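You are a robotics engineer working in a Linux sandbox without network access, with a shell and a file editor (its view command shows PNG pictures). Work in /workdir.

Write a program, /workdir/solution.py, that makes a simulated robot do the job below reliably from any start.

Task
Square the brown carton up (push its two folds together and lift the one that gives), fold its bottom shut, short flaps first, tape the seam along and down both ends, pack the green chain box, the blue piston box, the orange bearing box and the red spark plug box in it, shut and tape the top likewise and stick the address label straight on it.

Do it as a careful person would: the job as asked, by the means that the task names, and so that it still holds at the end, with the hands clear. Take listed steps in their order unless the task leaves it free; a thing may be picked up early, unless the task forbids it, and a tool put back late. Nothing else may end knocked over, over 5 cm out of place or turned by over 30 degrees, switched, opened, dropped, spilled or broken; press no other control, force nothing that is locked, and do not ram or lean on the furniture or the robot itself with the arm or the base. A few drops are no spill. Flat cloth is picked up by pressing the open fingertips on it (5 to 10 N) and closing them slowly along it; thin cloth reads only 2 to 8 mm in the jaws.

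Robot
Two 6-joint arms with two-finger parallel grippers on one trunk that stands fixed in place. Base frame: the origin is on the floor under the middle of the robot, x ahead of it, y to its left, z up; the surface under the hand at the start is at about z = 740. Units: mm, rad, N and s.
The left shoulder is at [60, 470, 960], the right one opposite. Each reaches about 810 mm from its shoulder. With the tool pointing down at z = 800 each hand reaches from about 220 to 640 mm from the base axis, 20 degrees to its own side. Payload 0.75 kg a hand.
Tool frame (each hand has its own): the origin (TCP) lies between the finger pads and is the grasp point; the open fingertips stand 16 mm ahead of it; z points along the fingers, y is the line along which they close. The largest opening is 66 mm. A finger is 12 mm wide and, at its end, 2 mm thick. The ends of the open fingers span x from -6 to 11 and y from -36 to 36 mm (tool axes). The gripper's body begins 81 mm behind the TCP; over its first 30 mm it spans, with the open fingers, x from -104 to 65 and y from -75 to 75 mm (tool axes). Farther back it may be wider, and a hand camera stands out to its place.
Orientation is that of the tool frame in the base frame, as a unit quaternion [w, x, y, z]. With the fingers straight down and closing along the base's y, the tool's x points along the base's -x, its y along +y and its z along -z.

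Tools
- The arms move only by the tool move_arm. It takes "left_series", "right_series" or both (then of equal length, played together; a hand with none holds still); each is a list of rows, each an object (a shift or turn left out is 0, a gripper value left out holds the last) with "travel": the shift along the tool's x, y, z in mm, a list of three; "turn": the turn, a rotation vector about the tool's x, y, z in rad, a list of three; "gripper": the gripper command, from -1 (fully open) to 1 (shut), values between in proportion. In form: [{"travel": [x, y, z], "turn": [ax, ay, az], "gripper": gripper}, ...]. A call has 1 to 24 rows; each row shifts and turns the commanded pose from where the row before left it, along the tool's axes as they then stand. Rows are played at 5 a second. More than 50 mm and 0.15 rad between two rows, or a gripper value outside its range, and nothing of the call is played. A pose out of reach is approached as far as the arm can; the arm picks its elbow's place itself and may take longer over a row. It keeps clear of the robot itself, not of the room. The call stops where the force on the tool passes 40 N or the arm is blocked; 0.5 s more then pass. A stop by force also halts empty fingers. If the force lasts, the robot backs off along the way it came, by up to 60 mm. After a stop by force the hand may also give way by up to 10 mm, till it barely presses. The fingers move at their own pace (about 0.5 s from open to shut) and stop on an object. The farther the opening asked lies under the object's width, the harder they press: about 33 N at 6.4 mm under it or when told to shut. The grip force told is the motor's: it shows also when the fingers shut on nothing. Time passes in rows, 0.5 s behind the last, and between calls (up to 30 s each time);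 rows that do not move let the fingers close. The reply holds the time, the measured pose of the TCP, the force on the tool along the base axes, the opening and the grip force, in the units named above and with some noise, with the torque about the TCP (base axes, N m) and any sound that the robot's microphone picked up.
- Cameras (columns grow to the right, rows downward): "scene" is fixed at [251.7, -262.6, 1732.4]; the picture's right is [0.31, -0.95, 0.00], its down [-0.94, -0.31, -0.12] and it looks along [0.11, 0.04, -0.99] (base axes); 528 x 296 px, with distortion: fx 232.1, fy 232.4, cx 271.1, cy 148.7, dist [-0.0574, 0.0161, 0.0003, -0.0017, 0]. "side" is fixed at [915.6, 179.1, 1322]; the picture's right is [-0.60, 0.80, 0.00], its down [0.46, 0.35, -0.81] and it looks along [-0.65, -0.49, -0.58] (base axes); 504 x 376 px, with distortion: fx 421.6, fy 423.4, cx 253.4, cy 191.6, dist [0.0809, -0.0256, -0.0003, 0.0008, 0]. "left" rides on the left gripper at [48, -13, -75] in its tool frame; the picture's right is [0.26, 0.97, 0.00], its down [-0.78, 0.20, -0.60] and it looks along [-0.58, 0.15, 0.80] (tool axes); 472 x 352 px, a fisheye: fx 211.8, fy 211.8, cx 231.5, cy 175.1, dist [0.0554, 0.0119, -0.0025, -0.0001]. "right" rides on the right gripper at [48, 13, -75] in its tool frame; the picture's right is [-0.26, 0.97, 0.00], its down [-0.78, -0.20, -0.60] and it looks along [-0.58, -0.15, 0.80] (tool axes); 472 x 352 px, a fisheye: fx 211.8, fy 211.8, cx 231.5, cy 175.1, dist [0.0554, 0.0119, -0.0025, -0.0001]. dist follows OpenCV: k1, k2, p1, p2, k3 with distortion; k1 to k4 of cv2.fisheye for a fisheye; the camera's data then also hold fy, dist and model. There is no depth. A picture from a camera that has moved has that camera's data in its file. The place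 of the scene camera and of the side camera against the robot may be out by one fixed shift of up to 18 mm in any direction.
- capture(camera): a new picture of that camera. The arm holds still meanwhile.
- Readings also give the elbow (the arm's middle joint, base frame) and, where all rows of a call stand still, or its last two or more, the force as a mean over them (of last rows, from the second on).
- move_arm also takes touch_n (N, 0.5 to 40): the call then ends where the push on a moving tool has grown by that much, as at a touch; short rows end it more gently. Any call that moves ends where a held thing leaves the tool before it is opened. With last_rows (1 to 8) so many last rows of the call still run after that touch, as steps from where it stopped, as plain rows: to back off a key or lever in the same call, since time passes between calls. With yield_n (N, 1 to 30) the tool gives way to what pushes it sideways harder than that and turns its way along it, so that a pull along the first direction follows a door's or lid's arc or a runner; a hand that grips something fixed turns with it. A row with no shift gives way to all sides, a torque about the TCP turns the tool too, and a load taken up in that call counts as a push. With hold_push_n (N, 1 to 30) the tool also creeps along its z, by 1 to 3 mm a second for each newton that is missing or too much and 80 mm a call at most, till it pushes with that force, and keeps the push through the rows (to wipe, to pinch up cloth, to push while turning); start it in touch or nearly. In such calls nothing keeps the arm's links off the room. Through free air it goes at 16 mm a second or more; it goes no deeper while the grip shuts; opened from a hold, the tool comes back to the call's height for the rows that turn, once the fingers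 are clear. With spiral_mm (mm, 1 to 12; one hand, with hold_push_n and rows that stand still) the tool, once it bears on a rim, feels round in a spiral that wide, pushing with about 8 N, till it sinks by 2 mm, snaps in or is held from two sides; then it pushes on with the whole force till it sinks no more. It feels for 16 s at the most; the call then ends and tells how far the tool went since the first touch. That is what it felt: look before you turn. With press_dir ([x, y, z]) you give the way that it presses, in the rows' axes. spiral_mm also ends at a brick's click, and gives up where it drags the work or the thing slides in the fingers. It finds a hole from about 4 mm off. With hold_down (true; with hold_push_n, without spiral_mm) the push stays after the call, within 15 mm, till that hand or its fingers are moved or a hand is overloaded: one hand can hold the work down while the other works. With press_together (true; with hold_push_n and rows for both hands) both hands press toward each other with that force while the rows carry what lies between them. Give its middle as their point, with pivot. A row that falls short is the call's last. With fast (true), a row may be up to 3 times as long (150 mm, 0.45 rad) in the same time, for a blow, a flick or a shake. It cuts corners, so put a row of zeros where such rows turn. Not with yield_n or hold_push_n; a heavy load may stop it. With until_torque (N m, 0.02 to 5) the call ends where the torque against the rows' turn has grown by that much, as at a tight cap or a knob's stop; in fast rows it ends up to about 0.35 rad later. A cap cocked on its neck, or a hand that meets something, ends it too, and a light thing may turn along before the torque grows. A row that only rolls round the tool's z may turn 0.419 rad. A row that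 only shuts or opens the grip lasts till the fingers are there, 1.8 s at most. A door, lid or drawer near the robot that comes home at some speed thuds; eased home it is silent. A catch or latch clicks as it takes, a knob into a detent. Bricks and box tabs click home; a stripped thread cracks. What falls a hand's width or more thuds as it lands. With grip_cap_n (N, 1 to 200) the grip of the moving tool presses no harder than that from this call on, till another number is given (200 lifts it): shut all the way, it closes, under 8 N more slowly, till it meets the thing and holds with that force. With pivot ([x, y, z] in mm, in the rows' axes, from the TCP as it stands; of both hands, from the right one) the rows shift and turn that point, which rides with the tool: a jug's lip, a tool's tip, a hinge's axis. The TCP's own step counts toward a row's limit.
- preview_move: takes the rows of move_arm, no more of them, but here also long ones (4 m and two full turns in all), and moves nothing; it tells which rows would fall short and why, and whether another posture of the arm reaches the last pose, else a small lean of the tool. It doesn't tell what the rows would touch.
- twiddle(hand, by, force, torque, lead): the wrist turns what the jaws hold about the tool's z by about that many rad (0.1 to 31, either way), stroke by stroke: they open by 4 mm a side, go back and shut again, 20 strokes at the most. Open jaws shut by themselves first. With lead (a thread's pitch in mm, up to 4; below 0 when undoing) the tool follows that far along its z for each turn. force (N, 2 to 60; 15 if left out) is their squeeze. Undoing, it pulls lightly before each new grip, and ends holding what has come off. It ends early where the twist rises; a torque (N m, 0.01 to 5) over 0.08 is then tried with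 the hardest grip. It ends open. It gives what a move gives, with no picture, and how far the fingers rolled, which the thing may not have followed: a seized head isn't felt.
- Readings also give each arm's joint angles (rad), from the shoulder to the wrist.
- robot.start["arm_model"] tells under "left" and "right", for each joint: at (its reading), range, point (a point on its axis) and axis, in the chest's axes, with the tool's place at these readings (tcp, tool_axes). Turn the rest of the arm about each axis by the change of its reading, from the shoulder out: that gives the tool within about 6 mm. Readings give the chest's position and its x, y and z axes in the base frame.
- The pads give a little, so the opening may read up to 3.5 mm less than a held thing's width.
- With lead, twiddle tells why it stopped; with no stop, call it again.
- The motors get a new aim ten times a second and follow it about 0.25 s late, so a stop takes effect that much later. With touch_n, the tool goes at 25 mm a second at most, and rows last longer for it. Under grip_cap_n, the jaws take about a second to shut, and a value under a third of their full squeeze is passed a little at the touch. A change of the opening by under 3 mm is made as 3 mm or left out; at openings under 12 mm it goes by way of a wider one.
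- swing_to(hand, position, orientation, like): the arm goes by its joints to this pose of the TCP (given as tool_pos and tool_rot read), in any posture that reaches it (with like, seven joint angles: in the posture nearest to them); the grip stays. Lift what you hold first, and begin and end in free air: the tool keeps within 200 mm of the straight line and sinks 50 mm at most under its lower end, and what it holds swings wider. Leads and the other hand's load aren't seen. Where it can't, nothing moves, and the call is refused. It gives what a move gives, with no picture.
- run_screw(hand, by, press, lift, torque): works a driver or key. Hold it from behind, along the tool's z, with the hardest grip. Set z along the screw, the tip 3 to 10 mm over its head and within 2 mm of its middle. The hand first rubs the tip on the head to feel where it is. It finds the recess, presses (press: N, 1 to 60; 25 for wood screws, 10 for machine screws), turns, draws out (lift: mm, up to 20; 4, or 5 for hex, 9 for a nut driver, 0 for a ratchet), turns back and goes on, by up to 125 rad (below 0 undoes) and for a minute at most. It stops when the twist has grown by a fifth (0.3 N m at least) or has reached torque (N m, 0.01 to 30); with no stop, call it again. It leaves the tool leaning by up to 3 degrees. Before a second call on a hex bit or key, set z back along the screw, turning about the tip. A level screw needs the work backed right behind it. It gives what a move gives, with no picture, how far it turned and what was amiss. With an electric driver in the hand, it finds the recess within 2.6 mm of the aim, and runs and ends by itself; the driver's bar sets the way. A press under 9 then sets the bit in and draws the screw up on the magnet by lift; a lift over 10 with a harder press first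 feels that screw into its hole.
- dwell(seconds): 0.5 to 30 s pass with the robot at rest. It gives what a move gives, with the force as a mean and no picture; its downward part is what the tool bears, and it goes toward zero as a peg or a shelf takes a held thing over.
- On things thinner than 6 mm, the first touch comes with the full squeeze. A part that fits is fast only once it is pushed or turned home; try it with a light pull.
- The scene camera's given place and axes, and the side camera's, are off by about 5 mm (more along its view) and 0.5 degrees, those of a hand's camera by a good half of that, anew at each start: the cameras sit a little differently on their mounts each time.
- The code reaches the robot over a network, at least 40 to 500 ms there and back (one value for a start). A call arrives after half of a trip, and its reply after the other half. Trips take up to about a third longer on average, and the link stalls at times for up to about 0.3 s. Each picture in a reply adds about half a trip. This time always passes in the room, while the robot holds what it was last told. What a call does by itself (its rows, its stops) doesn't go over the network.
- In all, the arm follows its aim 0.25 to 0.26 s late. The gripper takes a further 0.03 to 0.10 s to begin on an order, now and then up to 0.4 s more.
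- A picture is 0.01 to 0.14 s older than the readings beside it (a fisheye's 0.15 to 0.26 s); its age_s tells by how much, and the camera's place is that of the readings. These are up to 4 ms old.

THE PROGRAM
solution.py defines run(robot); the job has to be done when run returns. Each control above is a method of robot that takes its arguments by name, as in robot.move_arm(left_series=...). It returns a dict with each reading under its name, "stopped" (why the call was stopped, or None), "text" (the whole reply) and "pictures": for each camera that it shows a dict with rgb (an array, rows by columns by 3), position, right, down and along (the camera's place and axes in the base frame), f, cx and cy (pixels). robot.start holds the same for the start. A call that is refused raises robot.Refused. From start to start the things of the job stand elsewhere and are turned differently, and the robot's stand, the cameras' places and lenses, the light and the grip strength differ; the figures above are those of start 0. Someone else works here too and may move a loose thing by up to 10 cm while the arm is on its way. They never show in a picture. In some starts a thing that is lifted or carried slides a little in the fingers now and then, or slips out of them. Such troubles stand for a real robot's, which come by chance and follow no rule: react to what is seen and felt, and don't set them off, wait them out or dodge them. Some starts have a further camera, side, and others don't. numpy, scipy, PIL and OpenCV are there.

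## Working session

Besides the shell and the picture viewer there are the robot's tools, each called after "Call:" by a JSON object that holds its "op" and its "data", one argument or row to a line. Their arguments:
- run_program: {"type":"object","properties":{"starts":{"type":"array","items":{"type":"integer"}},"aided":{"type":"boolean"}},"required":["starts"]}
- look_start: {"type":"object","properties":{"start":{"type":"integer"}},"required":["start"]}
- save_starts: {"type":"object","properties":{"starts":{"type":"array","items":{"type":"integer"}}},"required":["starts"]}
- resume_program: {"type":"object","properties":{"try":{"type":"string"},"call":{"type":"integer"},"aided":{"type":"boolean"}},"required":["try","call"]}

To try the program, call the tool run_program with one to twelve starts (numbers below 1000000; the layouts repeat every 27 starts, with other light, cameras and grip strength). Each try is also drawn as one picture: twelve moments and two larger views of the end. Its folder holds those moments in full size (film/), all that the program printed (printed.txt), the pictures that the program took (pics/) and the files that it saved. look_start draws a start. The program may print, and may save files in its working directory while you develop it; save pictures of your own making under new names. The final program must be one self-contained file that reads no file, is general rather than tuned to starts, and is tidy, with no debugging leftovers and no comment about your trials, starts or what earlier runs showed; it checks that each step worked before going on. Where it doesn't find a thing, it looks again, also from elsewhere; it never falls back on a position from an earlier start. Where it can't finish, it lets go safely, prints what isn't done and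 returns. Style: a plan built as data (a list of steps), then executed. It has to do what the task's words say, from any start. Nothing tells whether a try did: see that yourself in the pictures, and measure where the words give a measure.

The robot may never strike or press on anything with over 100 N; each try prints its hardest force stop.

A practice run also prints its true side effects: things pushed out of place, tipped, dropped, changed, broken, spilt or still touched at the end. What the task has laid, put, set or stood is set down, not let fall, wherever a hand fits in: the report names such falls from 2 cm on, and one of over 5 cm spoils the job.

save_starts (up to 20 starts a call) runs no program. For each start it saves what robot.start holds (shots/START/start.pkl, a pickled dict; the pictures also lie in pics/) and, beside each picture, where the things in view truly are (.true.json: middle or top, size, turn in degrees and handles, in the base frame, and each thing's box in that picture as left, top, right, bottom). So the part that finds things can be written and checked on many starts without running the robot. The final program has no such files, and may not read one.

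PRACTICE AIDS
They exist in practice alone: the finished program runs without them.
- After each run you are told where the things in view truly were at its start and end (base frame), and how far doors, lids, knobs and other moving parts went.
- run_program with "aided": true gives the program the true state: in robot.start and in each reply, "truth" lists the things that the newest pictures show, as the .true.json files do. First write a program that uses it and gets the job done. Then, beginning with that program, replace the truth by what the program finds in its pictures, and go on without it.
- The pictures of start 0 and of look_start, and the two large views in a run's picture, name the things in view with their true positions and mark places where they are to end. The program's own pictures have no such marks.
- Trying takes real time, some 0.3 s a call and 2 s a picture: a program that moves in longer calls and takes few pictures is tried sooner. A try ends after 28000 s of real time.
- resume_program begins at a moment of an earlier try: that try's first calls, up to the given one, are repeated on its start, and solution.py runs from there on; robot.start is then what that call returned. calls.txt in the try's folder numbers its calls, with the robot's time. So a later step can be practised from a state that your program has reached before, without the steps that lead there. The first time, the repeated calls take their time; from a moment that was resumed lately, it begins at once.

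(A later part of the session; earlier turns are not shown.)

```bash
cd /workdir; ls; ls dev dev/src; wc -l dev/src/*; cat dev/build; cat dev/patch.py
```

```text
dev
pics
runs
shots
solution.py
start0
v
dev:
__pycache__
bot.py
build
c48.pkl
cal.pkl
cal.py
dry.py
dry2.py
exp_flip.py
give.py
harness.py
ident.py
ident2.py
l
lay.pkl
lay.py
lib.py
mklay.py
off.py
patch.py
ref.pkl
ref.py
s
src
survey_test.py
t1.py
t2.py
t3.py
t4.py
t5.py
truecam.pkl
truecam.py
util.py
vis.py

dev/src:
1_geometry.py
2_arm.py
3_view.py
4_things.py
5_carton.py
6_room.py
7_steps.py
8_plan.py
  162 dev/src/1_geometry.py
  238 dev/src/2_arm.py
  287 dev/src/3_view.py
  135 dev/src/4_things.py
   66 dev/src/5_carton.py
  235 dev/src/6_room.py
  624 dev/src/7_steps.py
   42 dev/src/8_plan.py
 1789 total
#!/bin/bash
# build [dev settings...] ; "build final" leaves the harness out
cd /workdir
if [ "$1" == final ]; then cat dev/src/*.py | grep -v 'self.score=' > solution.py
else cat dev/src/*.py dev/harness.py > solution.py; for a in "$@"; do echo "$a" >> solution.py; done; [ -f dev/patch.py ] && cat dev/patch.py >> solution.py; fi
python -m pyflakes solution.py 2>/dev/null | head; python -c "import ast;ast.parse(open('/workdir/solution.py').read())"; wc -l solution.py
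def _slow(self,ways,*a,**k):
    spy=SPY[0]
    if 'bottom short flaps' in spy.step and len(next(iter(ways.values())))==9:
        for i,j in ((0,3),(3,5),(5,9)):
            _move(self,{arm:w[i:j] for arm,w in ways.items()},*a,**k); spy.state('side')
            t=spy.truth['brown carton']['yaw']
            if abs(t+30)>15: raise Trouble('turned')
    else: _move(self,ways,*a,**k)
_move=Rig.move; Rig.move=_slow
```

```bash
cd /workdir; cat dev/src/1_geometry.py dev/src/2_arm.py
```

```text
"""Makes up a flat carton, packs four boxes in it, tapes it shut and labels it.

Units are mm and N. Angles are in degrees, except joint angles, which are in rad.
A pose is a 4 x 4 matrix in the base frame; a solid is a (pose, half sizes) pair.
"""
import heapq
from collections import namedtuple
from dataclasses import dataclass, field, replace
from itertools import combinations, islice, product

import cv2
import numpy as np
from scipy.optimize import least_squares
from scipy.spatial.transform import Rotation

X, Y, Z = np.eye(3)
NONE = np.zeros(3)
TABLE = 740.0


class Trouble(Exception):
    """Something did not turn out as intended."""


# ---------------------------------------------------------------- geometry

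def sin(a):
    return np.sin(np.radians(a))


def cos(a):
    return np.cos(np.radians(a))


def wrap(a, period=360):
    return (a + period / 2) % period - period / 2


def norm(v):
    return np.linalg.norm(v, axis=-1)


def unit(v):
    v = np.asarray(v, float)
    return v / (norm(v)[..., None] + 1e-12)


def cross(a, b):
    return np.array([a[1] * b[2] - a[2] * b[1], a[2] * b[0] - a[0] * b[2], a[0] * b[1] - a[1] * b[0]])


def heading(a):
    return np.array([cos(a), sin(a), 0.0])


def bearing(v):
    return np.degrees(np.arctan2(v[1], v[0]))


def rx(a):
    c, s = cos(a), sin(a)
    return np.array([[1, 0, 0], [0, c, -s], [0, s, c]])


def ry(a):
    c, s = cos(a), sin(a)
    return np.array([[c, 0, s], [0, 1, 0], [-s, 0, c]])


def rz(a):
    c, s = cos(a), sin(a)
    return np.array([[c, -s, 0], [s, c, 0], [0, 0, 1]])


def rotvec(R):
    return Rotation.from_matrix(R).as_rotvec()


def pose(p=NONE, R=np.eye(3)):
    T = np.eye(4)
    T[:3, :3], T[:3, 3] = R, p
    return T


def nudge(v):
    """The pose of a small shift and a rotation vector."""
    return pose(v[:3], Rotation.from_rotvec(v[3:]).as_matrix())


def inverse(T):
    return pose(-T[:3, :3].T @ T[:3, 3], T[:3, :3].T)


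def apply(T, points):
    return np.asarray(points, float) @ T[:3, :3].T + T[:3, 3]


def shift(T, d):
    return pose(T[:3, 3] + d, T[:3, :3])


def about(point, R):
    return pose(point, R) @ pose(-np.asarray(point, float))


def between(A, B, k):
    turn = Rotation.from_rotvec(rotvec(A[:3, :3].T @ B[:3, :3]) * k).as_matrix()
    return pose(A[:3, 3] * (1 - k) + B[:3, 3] * k, A[:3, :3] @ turn)


def apart(A, B):
    """How far two poses lie apart, in mm and in rad."""
    return norm(A[:3, 3] - B[:3, 3]), np.arccos(np.clip((np.sum(A[:3, :3] * B[:3, :3]) - 1) / 2, -1, 1))


def axes(z, x=None, y=None):
    """The orientation with this z axis, and its x or y axis as near as can be to the one given."""
    z = unit(z)
    x = np.asarray(cross(y, z) if x is None else x, float)
    x = unit(x - z * (x @ z))
    return np.column_stack([x, cross(z, x), z])


def leaning(toward, tilt):
    """Where the fingers point when the hand leans from the vertical toward a level direction."""
    return -toward * sin(tilt) - Z * cos(tilt)


def tip(point, z, x=None, y=None):
    """The tool pose that has the fingertips at a point."""
    R = axes(z, x, y)
    return pose(np.asarray(point, float) - 16 * R[:, 2], R)


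def solid(T, low, high):
    low, high = np.array(low, float), np.array(high, float)
    return T @ pose((low + high) / 2), np.abs(high - low) / 2


def gaps(balls, solids):
    """The least distance from each ball (x, y, z, radius) to any of the solids."""
    least = np.full(balls.shape[:-1], 999.0)
    for T, half in solids:
        out = np.abs((balls[..., :3] - T[:3, 3]) @ T[:3, :3]) - half
        least = np.minimum(least, norm(np.maximum(out, 0)) + np.minimum(out.max(-1), 0))
    return least - balls[..., 3]


def moved(T, balls):
    return np.column_stack([apply(T, balls[:, :3]), balls[:, 3]])


def filling(solids, step=30):
    """Balls that roughly fill the solids."""
    balls = []
    for T, half in solids:
        r = min(max(half.min(), 6), step)
        lines = [np.linspace(r - h, h - r, 2 + int(2 * (h - r) / step)) if h > r + 1 else [0] for h in half]
        balls += [(*apply(T, p), r) for p in product(*lines)]
    return np.array(balls)


# ---------------------------------------------------------------- the arms

LOW = np.array([-3.054, -1.815, 0.035, -3.054, 0.10, -3.054])
HIGH = np.array([3.054, 1.2217, 3.1067, 3.054, 2.199, 3.054])
FLANGE = np.array([[0, 0, 1.0], [0, 1, 0], [-1, 0, 0]])
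UPPER_ARM, FOREARM, HAND = np.array([60, 0, 300.0]), 300.0, 200.0
STICKING = np.array([5.0, 11.5, 10.0, 4.0, 2.5, 5.0]) / 1000  # rad by which a moving joint trails
GIVE = np.array([13.0, 4.0, 3.7, 12.0, 4.5, 12.0]) / 1e6  # rad per N mm
OPEN = 66.0

# The hand as balls in the tool frame; a finger's y is counted from its pad.
FINGER = np.array([(x, r, z, r) for z, r, xs in ((12, 3, (-1, 6)), (0, 4, (-3, 9)), (-16, 6, (-4, 12)),
                                                 (-38, 9, (-5, 16)), (-60, 12, (-6, 20))) for x in xs], float)
PALM = np.array([(x, y, -93, 13) for x in (-17, 17) for y in (-62, -31, 0, 31, 62)]
                + [(46, 0, -82, 19), (-82, 0, -110, 24), (-50, 0, -120, 24),
                   (0, 0, -130, 38), (0, 0, -165, 36), (0, 0, -200, 36)], float)
TIPS = 2 * len(FINGER)

Aim = namedtuple("Aim", "pose push", defaults=[NONE])
Load = namedtuple("Load", "balls weight centre nose", defaults=[np.zeros((0, 4)), 0.0, NONE, NONE])


class Arm:
    """One arm's kinematics and state. Joint angles are true ones: the reading plus the zero error."""

    def __init__(self, name, start):
        self.name = name
        self.side = 1 if name == "right" else -1
        self.shoulder = np.array([60, -470 * self.side, 960.0])
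        self.zero = np.zeros(6)
        self.load = Load()
        self.softness, self.lessons = np.array([0.35, 0.7]), [(0.01, 0, 0.0035), (0, 0.01, 0.007)]
        self.read(start)
        self.opening = self.width
        self.mount = inverse(self.told) @ camera_pose(start["pictures"][name])
        self.blind = np.zeros(np.shape(start["pictures"][name]["rgb"])[:2], bool)
        self.table_tones = NONE
        self.restart()

    def read(self, reply):
        w, *v = reply[self.name + "_tool_rot"]
        self.told = pose(reply[self.name + "_tool_pos"], Rotation.from_quat([*v, w]).as_matrix())
        self.reading = np.delete(np.array(reply[self.name + "_joint angles"], float), 2)
        self.width = reply[self.name + "_grip_width"]

    def restart(self):
        """Takes the measured pose as the commanded one, as the robot does after a stop."""
        self.command, self.order, self.aim = self.told, self.reading, self.reading + self.zero
        self.sense, self.push = np.zeros(6), NONE

    @property
    def goal(self):
        return self.forward(self.aim)

    @property
    def at(self):
        return self.forward(self.reading + self.zero)

    @property
    def miss(self):
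        """By how much the tool is off its goal."""
        return self.at[:3, 3] - self.goal[:3, 3]

    def chain(self, q):
        """The tool's pose, and a point on and the direction of each joint's axis."""
        s, a = self.side, np.degrees(q)
        waist = rz(s * a[0])
        elbow = self.shoulder + waist @ ry(a[1]) @ UPPER_ARM
        forearm = waist @ ry(a[1] + a[2] - 90)
        wrist = elbow + FOREARM * forearm[:, 0]
        rolled = forearm @ rx(s * a[3])
        hand = rolled @ ry(a[4]) @ rx(s * a[5])
        points = [self.shoulder, self.shoulder, elbow, wrist, wrist, wrist]
        directions = [s * Z, waist[:, 1], waist[:, 1], s * forearm[:, 0], rolled[:, 1], s * hand[:, 0]]
        return pose(wrist + HAND * hand[:, 0], hand @ FLANGE), points, directions

    def forward(self, q):
        return self.chain(q)[0]

    def solve(self, T):
        """The joint angles for a tool pose, elbow up and wrist bent down; None if there are none."""
        w = T[:3, 3] - HAND * T[:3, 2] - self.shoulder
        d, upper, s = norm(w), norm(UPPER_ARM), self.side
        if not 120 < d < upper + FOREARM - 2:
            return None
        waist, rise = np.arctan2(w[1], w[0]), np.arcsin(w[2] / d)
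        up = rise + np.arccos((upper ** 2 + d * d - FOREARM ** 2) / (2 * upper * d))
        fore = rise - np.arccos((FOREARM ** 2 + d * d - upper ** 2) / (2 * FOREARM * d))
        lift = np.arctan2(UPPER_ARM[2], UPPER_ARM[0]) - up
        M = (rz(np.degrees(waist)) @ ry(-np.degrees(fore))).T @ T[:3, :3] @ FLANGE.T
        q = np.array([s * waist, lift, np.pi / 2 - lift - fore, s * np.arctan2(M[1, 0], -M[2, 0]),
                      np.arccos(np.clip(M[0, 0], -1, 1)), s * np.arctan2(M[0, 1], M[0, 2])])
        return q if self.slack(q) > 0 else None

    def slack(self, q):
        """How far the joints are from their ends, in rad."""
        return min((q - self.zero - LOW).min(), (HIGH - q + self.zero).min())

    def yielding(self, q, sense, push):
        """By how much the joints fall short of their order at q: by sag, by friction, and under load and push."""
        T, points, directions = self.chain(q)
        R, load = T[:3, :3], self.load
        upper, fore, hand = points[2] - points[1], points[3] - points[2], 100 * R[:, 2] - 12 * R[:, 0]
        weights = [NONE, 44 * upper + 44 * fore + 33 * hand, 30 * (fore + hand), 70 * hand, 56 * hand, 60 * hand]
        force = push + load.weight * Z
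        torque = cross(R @ load.nose, push) + cross(R @ load.centre, load.weight * Z)
        sag = [cross(a, w)[2] / 1e6 for a, w in zip(directions, weights)]
        strain = [a @ (cross(T[:3, 3] - p, force) + torque) for p, a in zip(points, directions)]
        return np.array([sag, STICKING * sense, GIVE * strain])

    def order_for(self, q, sense, push):
        """What the soft joints must be told so that they come to rest at q."""
        return q - self.zero + [*self.softness, 1] @ self.yielding(q, sense, push)

    def learn(self):
        """Fits this arm's sag and friction anew, after a move through free air."""
        sag, friction, strain = self.yielding(self.aim, self.sense, self.push)
        self.lessons += list(zip(sag, friction, self.order - self.reading - strain))[:3]
        table = np.array(self.lessons)
        self.softness = np.linalg.lstsq(table[:, :2], table[:, 2], rcond=None)[0].clip(0, 1.3)

    def balls(self, q, opening=None, load=None):
        """The arm as balls: the fingers first, then the rest of the hand, the links and the load."""
        T, points, _ = self.chain(q)
        finger = FINGER + [0, (self.opening if opening is None else opening) / 2, 0, 0]
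        links = [(*(a + (b - a) * k), 30) for a, b, ks in ((points[3], points[2], np.linspace(0.15, 1, 6)),
                                                           (points[2], points[1], (0.2, 0.4, 0.6))) for k in ks]
        hand = np.vstack([finger, finger * [1, -1, 1, 1], PALM])
        return np.vstack([moved(T, hand), links, moved(T, (load or self.load).balls)])


def clearance(a, b):
    """The least distance between two sets of balls."""
    return (norm(a[:, None, :3] - b[None, :, :3]) - a[:, None, 3] - b[None, :, 3]).min()


def as_aims(way):
    way = way if isinstance(way, list) else [way]
    return [a if isinstance(a, Aim) else Aim(a) for a in way]


def subdivide(ways, step, turn):
    """Cuts the arms' ways, which are of equal length, into equally many short steps."""
    fine = {arm: way[:1] for arm, way in ways.items()}
    for i in range(1, len(next(iter(ways.values())))):
        legs = {arm: way[i - 1:i + 1] for arm, way in ways.items()}
        rows = max(max(*np.divide(apart(a.pose, b.pose), (step, turn)), norm(a.push - b.push) / 4, 1)
                   for a, b in legs.values())
        rows = int(np.ceil(rows - 1e-6))
        for arm, (a, b) in legs.items():
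            fine[arm] += [Aim(between(a.pose, b.pose, k), a.push + (b.push - a.push) * k)
                          for k in np.arange(1, rows + 1) / rows]
    return fine


class Rig:
    """Moves the two arms and takes pictures."""

    def __init__(self, robot):
        self.robot = robot
        self.left, self.right = self.arms = Arm("left", robot.start), Arm("right", robot.start)
        self.sounds = []

    def other(self, arm):
        return self.left if arm is self.right else self.right

    def take(self, reply):
        for arm in self.arms:
            arm.read(reply)
        for line in reply["text"].splitlines():
            if "heard:" in line:
                self.sounds += line.split("heard:")[1].replace(",", " ").split()
        return reply

    def play(self, paths, grips=None, settle=1):
        """Takes the arms through lists of (joint angles, push); grips are openings in mm."""
        grips, tracks = grips or {}, {}
        length = max([len(path) for path in paths.values()], default=0) + settle
        for arm in (a for a in self.arms if a in paths or a in grips):
            path = paths.get(arm) or [(arm.aim, arm.push)]
            q, sense = arm.aim, arm.sense
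            tracks[arm] = [(q, sense, arm.push, arm.order, arm.command)]
            for following, push in path + path[-1:] * (length - len(path)):
                q, sense = following, np.clip(sense + (following - q) / 0.002, -1, 1)
                order = arm.order_for(q, sense, push)
                tracks[arm].append((q, sense, push, order, arm.forward(order)))
            arm.opening = grips.get(arm, arm.opening)
        i = 0
        while i < length:
            if any(np.greater(apart(t[i][4], t[i + 1][4]), (48, 0.145)).any() for t in tracks.values()):
                for arm, track in tracks.items():
                    middle = [(a + b) / 2 for a, b in zip(track[i][:4], track[i + 1][:4])]
                    track.insert(i + 1, (*middle, arm.forward(middle[3])))
                length += 1
            else:
                i += 1
        for first in range(0, length, 24):
            self.send({arm: track[first:first + 25] for arm, track in tracks.items()}, grips)

    def send(self, tracks, grips):
        series = {}
        for arm, track in tracks.items():
            grip = {"gripper": float(1 - 2 * grips[arm] / OPEN)} if arm in grips else {}
            steps = [inverse(a[4]) @ b[4] for a, b in zip(track, track[1:])]
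            series[arm.name + "_series"] = [
                {"travel": d[:3, 3].tolist(), "turn": rotvec(d[:3, :3]).tolist(), **grip} for d in steps]
        reply = self.take(self.robot.move_arm(**series))
        for arm, track in tracks.items():
            arm.aim, arm.sense, arm.push, arm.order, arm.command = track[-1]
        if reply["stopped"] or "out of reach" in reply["text"]:
            for arm in tracks:
                arm.restart()
            raise Trouble("a move ended early (%s)" % (reply["stopped"] or "out of reach"))

    def move(self, ways, grips=None, step=12, turn=0.11, settle=1):
        """Takes the tools along straight lines through poses, or through aims that also push."""
        ways = {arm: [Aim(arm.goal, arm.push)] + as_aims(way) for arm, way in ways.items()}
        paths = {arm: [(arm.solve(a.pose), a.push) for a in way[1:]]
                 for arm, way in subdivide(ways, step, turn).items()}
        for arm, path in paths.items():
            qs = [arm.aim] + [q for q, _ in path]
            if any(q is None for q in qs) or np.abs(np.diff(qs, axis=0)).max() > 1:
                raise Trouble("the %s arm cannot follow its way" % arm.name)
        self.play(paths, grips, settle)

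    def grip(self, grips):
        self.play({}, grips, settle=2)
        for arm in grips:
            arm.opening = arm.width

    def slide(self, offsets, **manner):
        """Shifts the tools and ends their push."""
        self.move({arm: shift(arm.goal, offset) for arm, offset in offsets.items()}, **manner)

    def look(self, arm):
        return View(self.robot.capture(camera=arm.name)["pictures"][arm.name], arm, self.other(arm))
```

```bash
cd /workdir; cat dev/src/3_view.py dev/src/4_things.py dev/src/5_carton.py
```

```text
# ---------------------------------------------------------------- pictures

def camera_pose(picture):
    R = np.column_stack([picture["right"], picture["down"], picture["along"]])
    return pose(picture["position"], Rotation.from_matrix(R).as_matrix())


def sample(image, pixels):
    """The image's values at any array of pixel places; zero outside it."""
    flat = np.asarray(pixels, np.float32).reshape(-1, 2)
    padded = np.pad(flat, ((0, -len(flat) % 512), (0, 0))).reshape(-1, 512, 2)
    values = cv2.remap(image, padded, None, cv2.INTER_LINEAR).reshape(padded.shape[0] * 512, -1)
    return values[:len(flat)].reshape(pixels.shape[:-1] + image.shape[2:])


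def disc(radius):
    return cv2.getStructuringElement(cv2.MORPH_ELLIPSE, (2 * radius + 1, 2 * radius + 1))


def ramp(value, zero, one):
    return np.clip((value - zero) / (one - zero), 0, 1)


def level_grid(x, y, z, step):
    """The points of a level plane, x along the rows and y along the columns."""
    xs, ys = np.arange(*x, step), np.arange(*y, step)
    return np.stack(np.broadcast_arrays(xs[:, None], ys[None, :], float(z)), -1)


# What a pixel looks like, from the logs of its red and blue shares and its brightness against the table's.
LOOKS = {
    "foreign": lambda r, b, v: ramp(np.hypot(r, b), 0.05, 0.25),
    "green": lambda r, b, v: ramp(r, -0.24, -0.4) * ramp(b, 0.33, 0.24),
    "blue": lambda r, b, v: ramp(r, -0.26, -0.4) * ramp(b, 0.34, 0.46),
    "orange": lambda r, b, v: ramp(b, -0.04, -0.2),
    "red": lambda r, b, v: ramp(r, 0.1, 0.6) * ramp(b, -0.05, 0.08),
    "white": lambda r, b, v: ramp(np.hypot(r + 0.21, b - 0.3), 0.2, 0.1) * ramp(v, -0.2, 0.4),
    "grey": lambda r, b, v: ramp(np.hypot(r + 0.23, b - 0.35), 0.22, 0.12) * ramp(v, 0.15, -0.15),
    "ink": lambda r, b, v: ramp(cv2.morphologyEx(v, cv2.MORPH_BLACKHAT, disc(5)), 0.08, 0.5)
    * ramp(cv2.dilate(np.hypot(r, b), disc(4)), 0.3, 0.18),
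    "shade": lambda r, b, v: 3 * np.dstack([r, b, v]),
}


class View:
    """A picture from a hand's fisheye camera. Its pose follows the arm's calibration."""

    def __init__(self, picture, arm, other):
        self.arm, self.reading = arm, arm.reading
        self.focal = np.array([picture["f"], picture["fy"]])
        self.centre = np.array([picture["cx"], picture["cy"]])
        self.lens = np.array(picture["dist"])
        logs = np.log(cv2.GaussianBlur(np.asarray(picture["rgb"], np.float32), (0, 0), 0.7) + 8)
        self.tones = np.dstack([logs[..., 0] - logs[..., 1], logs[..., 2] - logs[..., 1], logs.mean(2)])
        self.hiding = other.balls(other.reading + other.zero)
        self.known = {}
        self.update()

    def update(self):
        """Works out the camera's pose, and which pixels show the room rather than the robot."""
        self.pose = self.arm.forward(self.reading + self.arm.zero) @ self.arm.mount
        self.eye = self.pose[:3, 3]
        free = np.pad(~self.arm.blind[3:-3, 3:-3], 3).astype(np.uint8)
        for ball in self.hiding:
            radius = (ball[3] + 6) / norm(ball[:3] - self.eye) * self.focal[0]
            cv2.circle(free, tuple(int(c) for c in self.project(ball[:3]).clip(-999, 999)), int(radius), 0, -1)
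        self.free = free * np.uint8(255)

    def looks(self, kind):
            channels = [np.ascontiguousarray(c) for c in np.moveaxis(self.tones - self.arm.table_tones, 2, 0)]
            self.known[kind] = LOOKS[kind](*channels).astype(np.float32)
        return self.known[kind]

    def shows(self, pixels):
        return sample(self.free, pixels) == 255

    def project(self, points):
        Q = (points - self.eye) @ self.pose[:3, :3]
        r = np.hypot(Q[..., 0], Q[..., 1]) + 1e-9
        angle = np.minimum(np.arctan2(r, Q[..., 2]), 1.9)
        return Q[..., :2] * (angle * self.stretch(angle) / r)[..., None] * self.focal + self.centre

    def stretch(self, angle):
        k, a = self.lens, angle * angle
        return 1 + a * (k[0] + a * (k[1] + a * (k[2] + a * k[3])))

    def rays(self, pixels):
        """The directions of pixels, in the camera's frame."""
        m = (pixels - self.centre) / self.focal
        angle = r = norm(m) + 1e-9
        for _ in range(12):
            angle = r / self.stretch(angle)
        return np.concatenate([m * (np.sin(angle) / r)[..., None], np.cos(angle)[..., None]], -1)


def learn_camera(arm, views):
    """Learns which pixels the open hand covers, and the table's colour as this camera gives it."""
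    views = [view for view in views if view.arm is arm]
    dark = [(view.tones[..., 2] < 4.55) & (norm(view.tones[..., :2]) < 0.25) for view in views]
    hand = cv2.morphologyEx(np.all(dark, 0).astype(np.uint8), cv2.MORPH_CLOSE, disc(4))
    arm.blind = cv2.dilate(cv2.morphologyEx(hand, cv2.MORPH_OPEN, disc(1)), disc(3)) > 0
    tones = []
    for view in views:
        view.update()
        pixels = view.project(level_grid((370, 560), (-600, 300), TABLE, 8))
        tones.append(sample(view.tones, pixels)[view.shows(pixels)])
    arm.table_tones = np.median(np.vstack(tones), 0)


def from_above(views, kinds, grid):
    """How much each point of a grid looks like each kind; near views count most, unseen points not at all."""
    totals, weights = dict.fromkeys(kinds, 0), 0.01
    for view in views:
        pixels = view.project(grid)
        weight = view.shows(pixels) * (300 / norm(grid - view.eye)) ** 5
        weights = weights + weight
        for kind in totals:
            totals[kind] = totals[kind] + weight * sample(view.looks(kind), pixels)
    return {kind: (total / weights).astype(np.float32) for kind, total in totals.items()}


def spot(views, zones, height, x, y, turns, step=2.5, taken=()):
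    """Where on the table a pattern fits best, and how well. A zone is (kind, weight, x range, y range)."""
    size = int(max(np.hypot(np.abs(xs).max(), np.abs(ys).max()) for _, _, xs, ys in zones) / step) + 1
    border = np.array([-size, size]) * step
    grid = level_grid(x + border, y + border, TABLE + height, step)
    maps = from_above(views, [zone[0] for zone in zones], grid)
    grid = grid[size:-size, size:-size]
    barred = gaps(np.dstack([grid, np.zeros(grid.shape[:2])]), taken) < 5
    offsets = level_grid(border + [0, step / 2], border + [0, step / 2], 0, step)
    best = -np.inf, None
    for turn in turns:
        local, kernels = offsets @ rz(turn), dict.fromkeys(maps, 0)
        for kind, weight, *ranges in zones:
            inside = np.prod([ramp(np.minimum(local[..., i] - low, high - local[..., i]), -step / 2, step / 2)
                              for i, (low, high) in enumerate(ranges)], 0)
            kernels[kind] = kernels[kind] + weight * inside / inside.sum()
        score = sum(cv2.filter2D(maps[kind], -1, kernel.astype(np.float32)) for kind, kernel in kernels.items())
        score = score[size:-size, size:-size] - 9 * barred
        if score.max() > best[0]:
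            best = score.max(), pose(grid.reshape(-1, 3)[score.argmax()] - height * Z, rz(turn))
    return best


def edges(solids, step=6):
    """Points along the edges of the solids, and the edges' directions. Card has no thickness here."""
    points, directions = [], []
    for T, half in solids:
        half = np.where(half < 2.5, 0, half)
        for axis in np.flatnonzero(half):
            along, count = np.eye(3)[axis], int(2 * half[axis] / step) + 1
            line = np.outer(np.linspace(-1, 1, count + 2)[1:-1] * half[axis], along)
            for corner in {tuple(half * signs * (1 - along) + 0.0) for signs in product((-1, 1), repeat=3)}:
                points.append(apply(T, line + corner))
                directions.append(np.tile(T[:3, axis], (count, 1)))
    points, directions = np.vstack(points), np.vstack(directions)
    first = np.unique(np.round(points / 3), axis=0, return_index=True)[1]
    return points[first], directions[first]


def hidden(points, eye, solids):
    """Which points cannot be seen from the eye for the solids."""
    covered = np.zeros(len(points), bool)
    for T, half in solids:
        half, start = np.maximum(half - 2, 0.01), apply(inverse(T), points)
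        way = unit(apply(inverse(T), eye) - start) + 1e-9
        a, b = (-half - start) / way, (half - start) / way
        covered |= np.minimum(np.maximum(a, b).min(1), norm(points - eye)) > np.maximum(np.minimum(a, b).max(1), 4)
    return covered


class Outline:
    """The edges of something as the views should show them, to be tried at small shifts and turns."""

    def __init__(self, views, kind, lines, solids):
        self.kind, self.parts = kind, []
        points, directions = lines
        self.middle = points.mean(0)
        for view in views:
            pixels = view.project(points)
            seen = ~hidden(points, view.eye, solids) & view.shows(pixels)
            if seen.any():
                along = view.project(points[seen] + directions[seen]) - pixels[seen]
                self.parts.append((view, points[seen], unit(along)[:, ::-1] * [-1, 1], norm(along)))
        self.length = sum(part[3].sum() for part in self.parts)

    def placing(self, x, y, turn):
        return shift(about(self.middle, rz(turn)), (x, y, 0))

    def contrast(self, placings, blur):
        """The mean contrast across the edges, from 0 to 1, for each of the placings."""
        total, placings = np.zeros(len(placings)), np.array(placings)
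        for view, points, across, weights in self.parts:
            pixels = view.project(points @ placings[:, :3, :3].transpose(0, 2, 1) + placings[:, None, :3, 3])
            image = cv2.GaussianBlur(view.looks(self.kind), (0, 0), 0.6 * blur)
            step = sample(image, pixels + blur * across) - sample(image, pixels - blur * across)
            step = norm(step) if step.ndim == 3 else np.abs(step)
            total += (step / (step + 0.3) * view.shows(pixels)) @ weights
        return total / (self.length + 1)

    def fit(self, spread, placing=None):
        """The placing, within a spread of its three figures, that lays the edges best on the pictures."""
        best, spread, placing = np.zeros(3), np.array(spread, float), placing or self.placing
        pattern = np.array(list(product(np.linspace(-1, 1, 7), repeat=3)))
        while spread[0] > 1:
            trials = best + pattern * spread
            best = trials[self.contrast([placing(*t) for t in trials], np.clip(spread[0] / 4, 1, 3)).argmax()]
            spread *= 0.45
        return placing(*best), self.contrast([placing(*best)], 1.2)[0]


# ---------------------------------------------------------------- calibration

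SPREAD = np.r_[np.radians([1.0, 0.8, 1.0, 2.5, 1.8, 2.5]), [2] * 3, [0.005] * 3]


def landmarks(view):
    """Striking spots of a view as seen from above: their places on the table, rays and descriptors."""
    grid = level_grid((150, 850), (-700, 560), TABLE + 12, 1.5)
    pixels = view.project(grid)
    usable = view.shows(pixels) & (norm(grid - view.eye) < 560)
    grey = cv2.GaussianBlur(sample(view.tones, pixels)[..., 2], (0, 0), 0.5)
    grey = np.clip(grey * 110 - 360, 0, 255).astype(np.uint8)
    sift = cv2.SIFT_create(contrastThreshold=0.012, edgeThreshold=8)
    found = sift.detect(grey, cv2.erode(usable.astype(np.uint8), disc(4)))
    upright = {k.pt: cv2.KeyPoint(*k.pt, k.size, 0, k.response, k.octave) for k in found if k.size < 24}
    if len(upright) < 3:
        return None
    spots, descriptors = sift.compute(grey, list(upright.values()))
    places = sample(grid.astype(np.float32), np.array([k.pt for k in spots]))
    return places, view.rays(view.project(places)), descriptors


class Calibration:
    """Finds the joints' zero errors and the cameras' mounts that make the rays to the same spots meet."""

    def __init__(self, arms, views):
        self.arms, self.views, self.mounts = arms, views, [arm.mount for arm in arms]
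        self.errors = np.zeros(2 * len(SPREAD))
        marks, pairs = [landmarks(view) for view in views], []
        for i, j in combinations([i for i, mark in enumerate(marks) if mark], 2):
            (p, a, d), (q, b, e) = marks[i], marks[j]
            unlike = np.sqrt(np.maximum((d * d).sum(1)[:, None] + (e * e).sum(1) - 2 * d @ e.T, 0))
            unlike[norm(p[:, None] - q) > 90] = 500
            pairs += [(i, a[m], j, b[n]) for m, n in enumerate(unlike.argmin(1))
                      if unlike[m, n] < min(0.75 * np.partition(unlike[m], 1)[1], 300) and unlike[:, n].argmin() == m]
        if len(pairs) < 60:
            raise Trouble("the pictures of the table have too little in common")
        self.pairs = [np.array(column) for column in zip(*pairs)]

    def meet(self, errors):
        """For each pair of rays: by how much they miss each other, where they meet, and their parallax."""
        for arm, mount, part in zip(self.arms, self.mounts, np.split(errors, 2)):
            arm.zero, arm.mount = (part * SPREAD)[:6], mount @ nudge((part * SPREAD)[6:])
        poses = np.array([view.arm.forward(view.reading + view.arm.zero) @ view.arm.mount for view in self.views])
        slopes, feet = [], []
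        for numbers, rays in (self.pairs[:2], self.pairs[2:]):
            way = np.einsum("nab,nb->na", poses[numbers, :3, :3], rays)
            slopes.append(way / way[:, 2:])
            feet.append(poses[numbers, :3, 3] + slopes[-1] * (TABLE - poses[numbers, 2:3, 3]))
        parallax, gap = slopes[0] - slopes[1], feet[1] - feet[0]
        rise = (gap * parallax).sum(1) / ((parallax ** 2).sum(1) + 1e-4)
        return np.cross(unit(parallax), gap)[:, 2], feet[0] + slopes[0] * rise[:, None], norm(parallax)

    def refine(self, scales, tops=()):
        """Spots that lie on one of the tops, which are solids, must also come out at its height."""
        for scale in scales:
            miss, points, lever = self.meet(self.errors)
            level, trust = np.full(len(miss), TABLE + 15), np.full(len(miss), scale / 60)
            for T, half in tops:
                on = (np.abs(apply(inverse(T), points) - half * Z) < [half[0], half[1], 6 * scale]).all(1)
                level[on], trust[on] = T[2, 3] + half[2], 0.7
            astray = (points[:, 2] - points[:, 2].clip(TABLE, TABLE + 80)) * lever
            weight = 1 / (1 + (miss ** 2 + astray ** 2) / (2 * scale) ** 2) / scale

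            def residuals(errors):
                miss, points, lever = self.meet(errors)
                return np.r_[miss * weight, (points[:, 2] - level) * lever * weight * trust, errors]
            self.errors = least_squares(residuals, self.errors, max_nfev=6).x
        miss = self.meet(self.errors)[0]
        for view in self.views:
            view.update()
        if np.mean(np.abs(miss) < 3) < 0.45:
            raise Trouble("the pictures of the table do not agree")


# ---------------------------------------------------------------- the things on the table

ANYWHERE = (190, 700), (-660, 380)


@dataclass(eq=False)
class Thing:
    """A rigid thing. Its frame lies on what it stands on; parts are pairs of opposite corners."""
    name: str
    parts: list
    zones: list
    height: float
    turns: np.ndarray
    least: float
    edged: str = None
    haunt: tuple = ANYWHERE
    period: int = 0
    pose: np.ndarray = None

    def solids(self, T=None):
        return [solid(self.pose if T is None else T, *part) for part in self.parts]

    def lines(self, T):
        return edges(self.solids(T)[:1], 4)

    def find(self, views, reach=None, taken=()):
        """Looks for the thing, within reach of its last place if that is given; tells whether the views show it."""
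        area = [(c - reach, c + reach) for c in self.place[:2]] if reach else self.haunt
        score, T = spot(views, self.zones, self.height, *area, self.turns, taken=taken)
        self.score=score
        if score < self.least:
            return False
        if self.edged:
            guesses = [T, self.pose] if reach else [T]
            fits = [Outline(views, self.edged, self.lines(G), self.solids(G) + list(taken)).fit((12, 12, 8))
                    for G in guesses]
            T = max([(contrast, placing @ G) for (placing, contrast), G in zip(fits, guesses)], key=lambda f: f[0])[1]
        if reach and self.period:
            T = T @ pose(R=rz(self.period * round((self.turn - bearing(T[:3, 0])) / self.period)))
        self.pose = T
        return True

    @property
    def place(self):
        return self.pose[:3, 3]

    @property
    def turn(self):
        return bearing(self.pose[:3, 0])


def rim(kind, weight, x, y, gap, width):
    """Four zones round a rectangle with half sizes x and y."""
    near, far = np.array([x, y]) + gap, np.array([x, y]) + gap + width
    return [(kind, weight / 4, (near[0], far[0]), (-y, y)), (kind, weight / 4, (-far[0], -near[0]), (-y, y)),
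            (kind, weight / 4, (-x, x), (near[1], far[1])), (kind, weight / 4, (-x, x), (-far[1], -near[1]))]


def small_box(name, length, width, height):
    x, y, colour = length / 2, width / 2, name.split()[0]
    zones = [(colour, 1.5, (-x, x), (-y, y)), ("foreign", 1, (-x, x), (-y, y)), ("grey", -1, (-x, x), (-y, y)),
             *rim(colour, -2, x, y, 6, 12), *rim("foreign", -1, x, y, 1, 10)]
    period = 90 if length == width else 180
    return Thing(name, [((-x, -y, 0), (x, y, height))], zones, height, np.arange(0, period, 6), 0.6, "foreign",
                 ((190, 700), (-300, 400)), period)


class Gun(Thing):
    """The tape gun on its side: x runs from the handle to the roller."""

    def lines(self, T):
        angles = np.arange(0, 360, 8)
        hub = apply(T, [(35.3, 8.5, 58) + 32 * heading(a) for a in angles])
        points, directions = edges(self.solids(T)[:1], 4)
        return np.vstack([points, hub]), np.vstack([directions, [heading(a + 90) @ T[:3, :3].T for a in angles]])


def tape_gun():
    parts = [((-153, -28, 14), (-34, -8, 44)), ((-14, -41, 0), (85, 58, 58)), ((85, -62, 2), (153, -15, 56))]
    zones = [("red", 1, (-150, -38), (-28, -8)), ("red", -0.5, (-150, -45), (-48, -36)),
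             ("red", -0.5, (-150, -45), (0, 12)), ("red", 1, (10, 60), (-16, 33)),
             ("orange", 0.3, (72, 88), (-12, 28)), ("orange", 0.3, (15, 55), (46, 60))]
    return Gun("tape gun", parts, zones, 52, np.arange(-60, 61, 4), 1.1, "red")


def address_label():
    """The label on its feeder: x runs from the overhanging end to the far end."""
    parts = [((-57, -38, 74.9), (57, 38, 75.1)), ((-33, -60, 0), (85, 60, 74))]
    zones = [("white", 1, (-57, 57), (-38, 38)), ("white", -0.5, (-80, -60), (-38, 38)),
             ("grey", 0.35, (-28, 80), (42, 58)), ("grey", 0.35, (-28, 80), (-58, -42)),
             ("grey", 0.3, (61, 82), (-40, 40))]
    return Thing("address label", parts, zones, 75, np.arange(-60, 61, 4), 0.9, "white")


def flat_carton():
    """x runs from the fold that stays down to the one that gives; the bottom flaps are on the -y side."""
    zones = [("ink", 0.5, (37, 43), (52, 118)), ("ink", 0.5, (37, 43), (-118, -52)),
             ("ink", 0.15, (-95, 235), (47, 53)), ("ink", 0.15, (-95, 235), (-53, -47)),
             ("ink", 1, (62, 218), (-18, 0)), ("ink", -1, (-90, 28), (-40, 40)),
             ("ink", -0.5, (52, 230), (60, 112)), ("ink", -0.5, (52, 230), (-112, -60)),
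             ("foreign", -0.5, (-95, 235), (-115, 115))]
    parts = [((-100, -120, 0), (240, 120, 11))]
    return Thing("flat carton", parts, zones, 11, np.arange(-180, 180, 3), 0.25, "shade")


class Poster(Thing):
    """The leaflet that leans back behind the work place; its frame is at its foot."""

    def solids(self, T=None):
        return [solid(self.pose @ pose(R=ry(18)), (0, -212, 0), (100, 212, 290))]


def poster():
    zones = [("white", 1, (0, 25), (-205, 205)), ("white", -1, (-25, 0), (-205, 205)),
             ("white", -0.3, (0, 20), (220, 260)), ("white", -0.3, (0, 20), (-260, -220))]
    return Poster("leaflet", [], zones, 4, np.arange(-24, 25, 3), 0.25, haunt=((520, 800), (-350, 100)))


def table_edge(views):
    grid = level_grid((150, 460), (-560, 240), TABLE, 3)
    foreign = np.median(from_above(views, ["foreign"], grid)["foreign"], 1)
    return grid[np.argmax(np.cumsum(foreign - 0.5)), 0, 0]


def table_spots(views, edge):
    """Places where a box may be put down, if nothing of the job lies there; trays stand to the left."""
    grid = level_grid((max(edge + 40, 230), 620), (-340, 360), TABLE, 5)
    foreign = cv2.blur(from_above(views, ["foreign"], grid)["foreign"], (23, 23))
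    return grid[::4, ::4][((grid[..., 1] < 190) | (foreign < 0.12))[::4, ::4]]


BOXES = {"green chain box": (90, 50, 22), "blue piston box": (54, 54, 42),
         "orange bearing box": (46, 46, 20), "red spark plug box": (85, 24, 24)}


# ---------------------------------------------------------------- the carton

LONG, SHORT, WALL, FLAP = 203.0, 144.0, 101.0, 70.0
ON_FLAPS, ON_BOTTOM = 168.0, 100.0  # height of the upper hinges while it stands on its top flaps, or upright


@dataclass(frozen=True, eq=False)
class Carton:
    """The opened carton. Its frame lies under its middle, x along the long walls; flap angles count inward."""
    pose: np.ndarray
    shear: float = 90.0
    rim: float = ON_FLAPS
    short: float = 0.0
    long: float = 0.0

    def hinges(self):
        """The frames of the upper hinges of the -y, +x, +y and -x walls, each with y pointing inward."""
        across = heading(self.shear) * SHORT / 2
        walls = [(-across, 0, 4), (X * LONG / 2, self.shear, 0),
                 (across, 180, 4), (-X * LONG / 2, 180 + self.shear, 0)]
        return [self.pose @ pose(middle + (self.rim + rise) * Z, rz(turn)) for middle, turn, rise in walls]

    def solids(self):
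        parts = []
        for hinge, half, angle in zip(self.hinges(), [LONG / 2, SHORT / 2] * 2, [self.long, self.short] * 2):
            parts += [solid(hinge, (-half, -1.5, -self.rim), (half, 1.5, 0)),
                      solid(hinge @ pose(R=rx(-angle)), (3 - half, -1.5, 0), (half - 3, 1.5, FLAP))]
        return parts

    def point(self, x, y, z):
        """A point given in the carton's axes, its height counted from the rim."""
        return apply(self.pose, (x, y, self.rim + z))

    @property
    def along(self):
        return self.pose[:3, 0]

    @property
    def across(self):
        return self.pose[:3, 1]

    def varied(self, **values):
        """The carton in each combination of these figures."""
        return [replace(self, **dict(zip(values, row))) for row in product(*values.values())]


def on_table(x, y, turn):
    return pose((x, y, TABLE), rz(turn))


def lying(flat, shear):
    """The carton on its side, opened from the flat one's pose to this angle."""
    middle = (SHORT / 2 * cos(shear), FLAP + WALL / 2, 2 + SHORT / 2 * sin(shear))
    return Carton(flat @ pose(middle, rx(90)), shear)


def likeliest(views, cartons, reach, turn):
    """Of these cartons, each shifted and turned a little, the one whose edges the views show best."""
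    fits = []
    for carton in cartons:
        outline = Outline(views, "shade", edges(carton.solids(), 8), carton.solids())
        placing, contrast = outline.fit((reach, reach, turn))
        fits.append((replace(carton, pose=placing @ carton.pose), contrast))
    return max(fits, key=lambda fit: fit[1])
```

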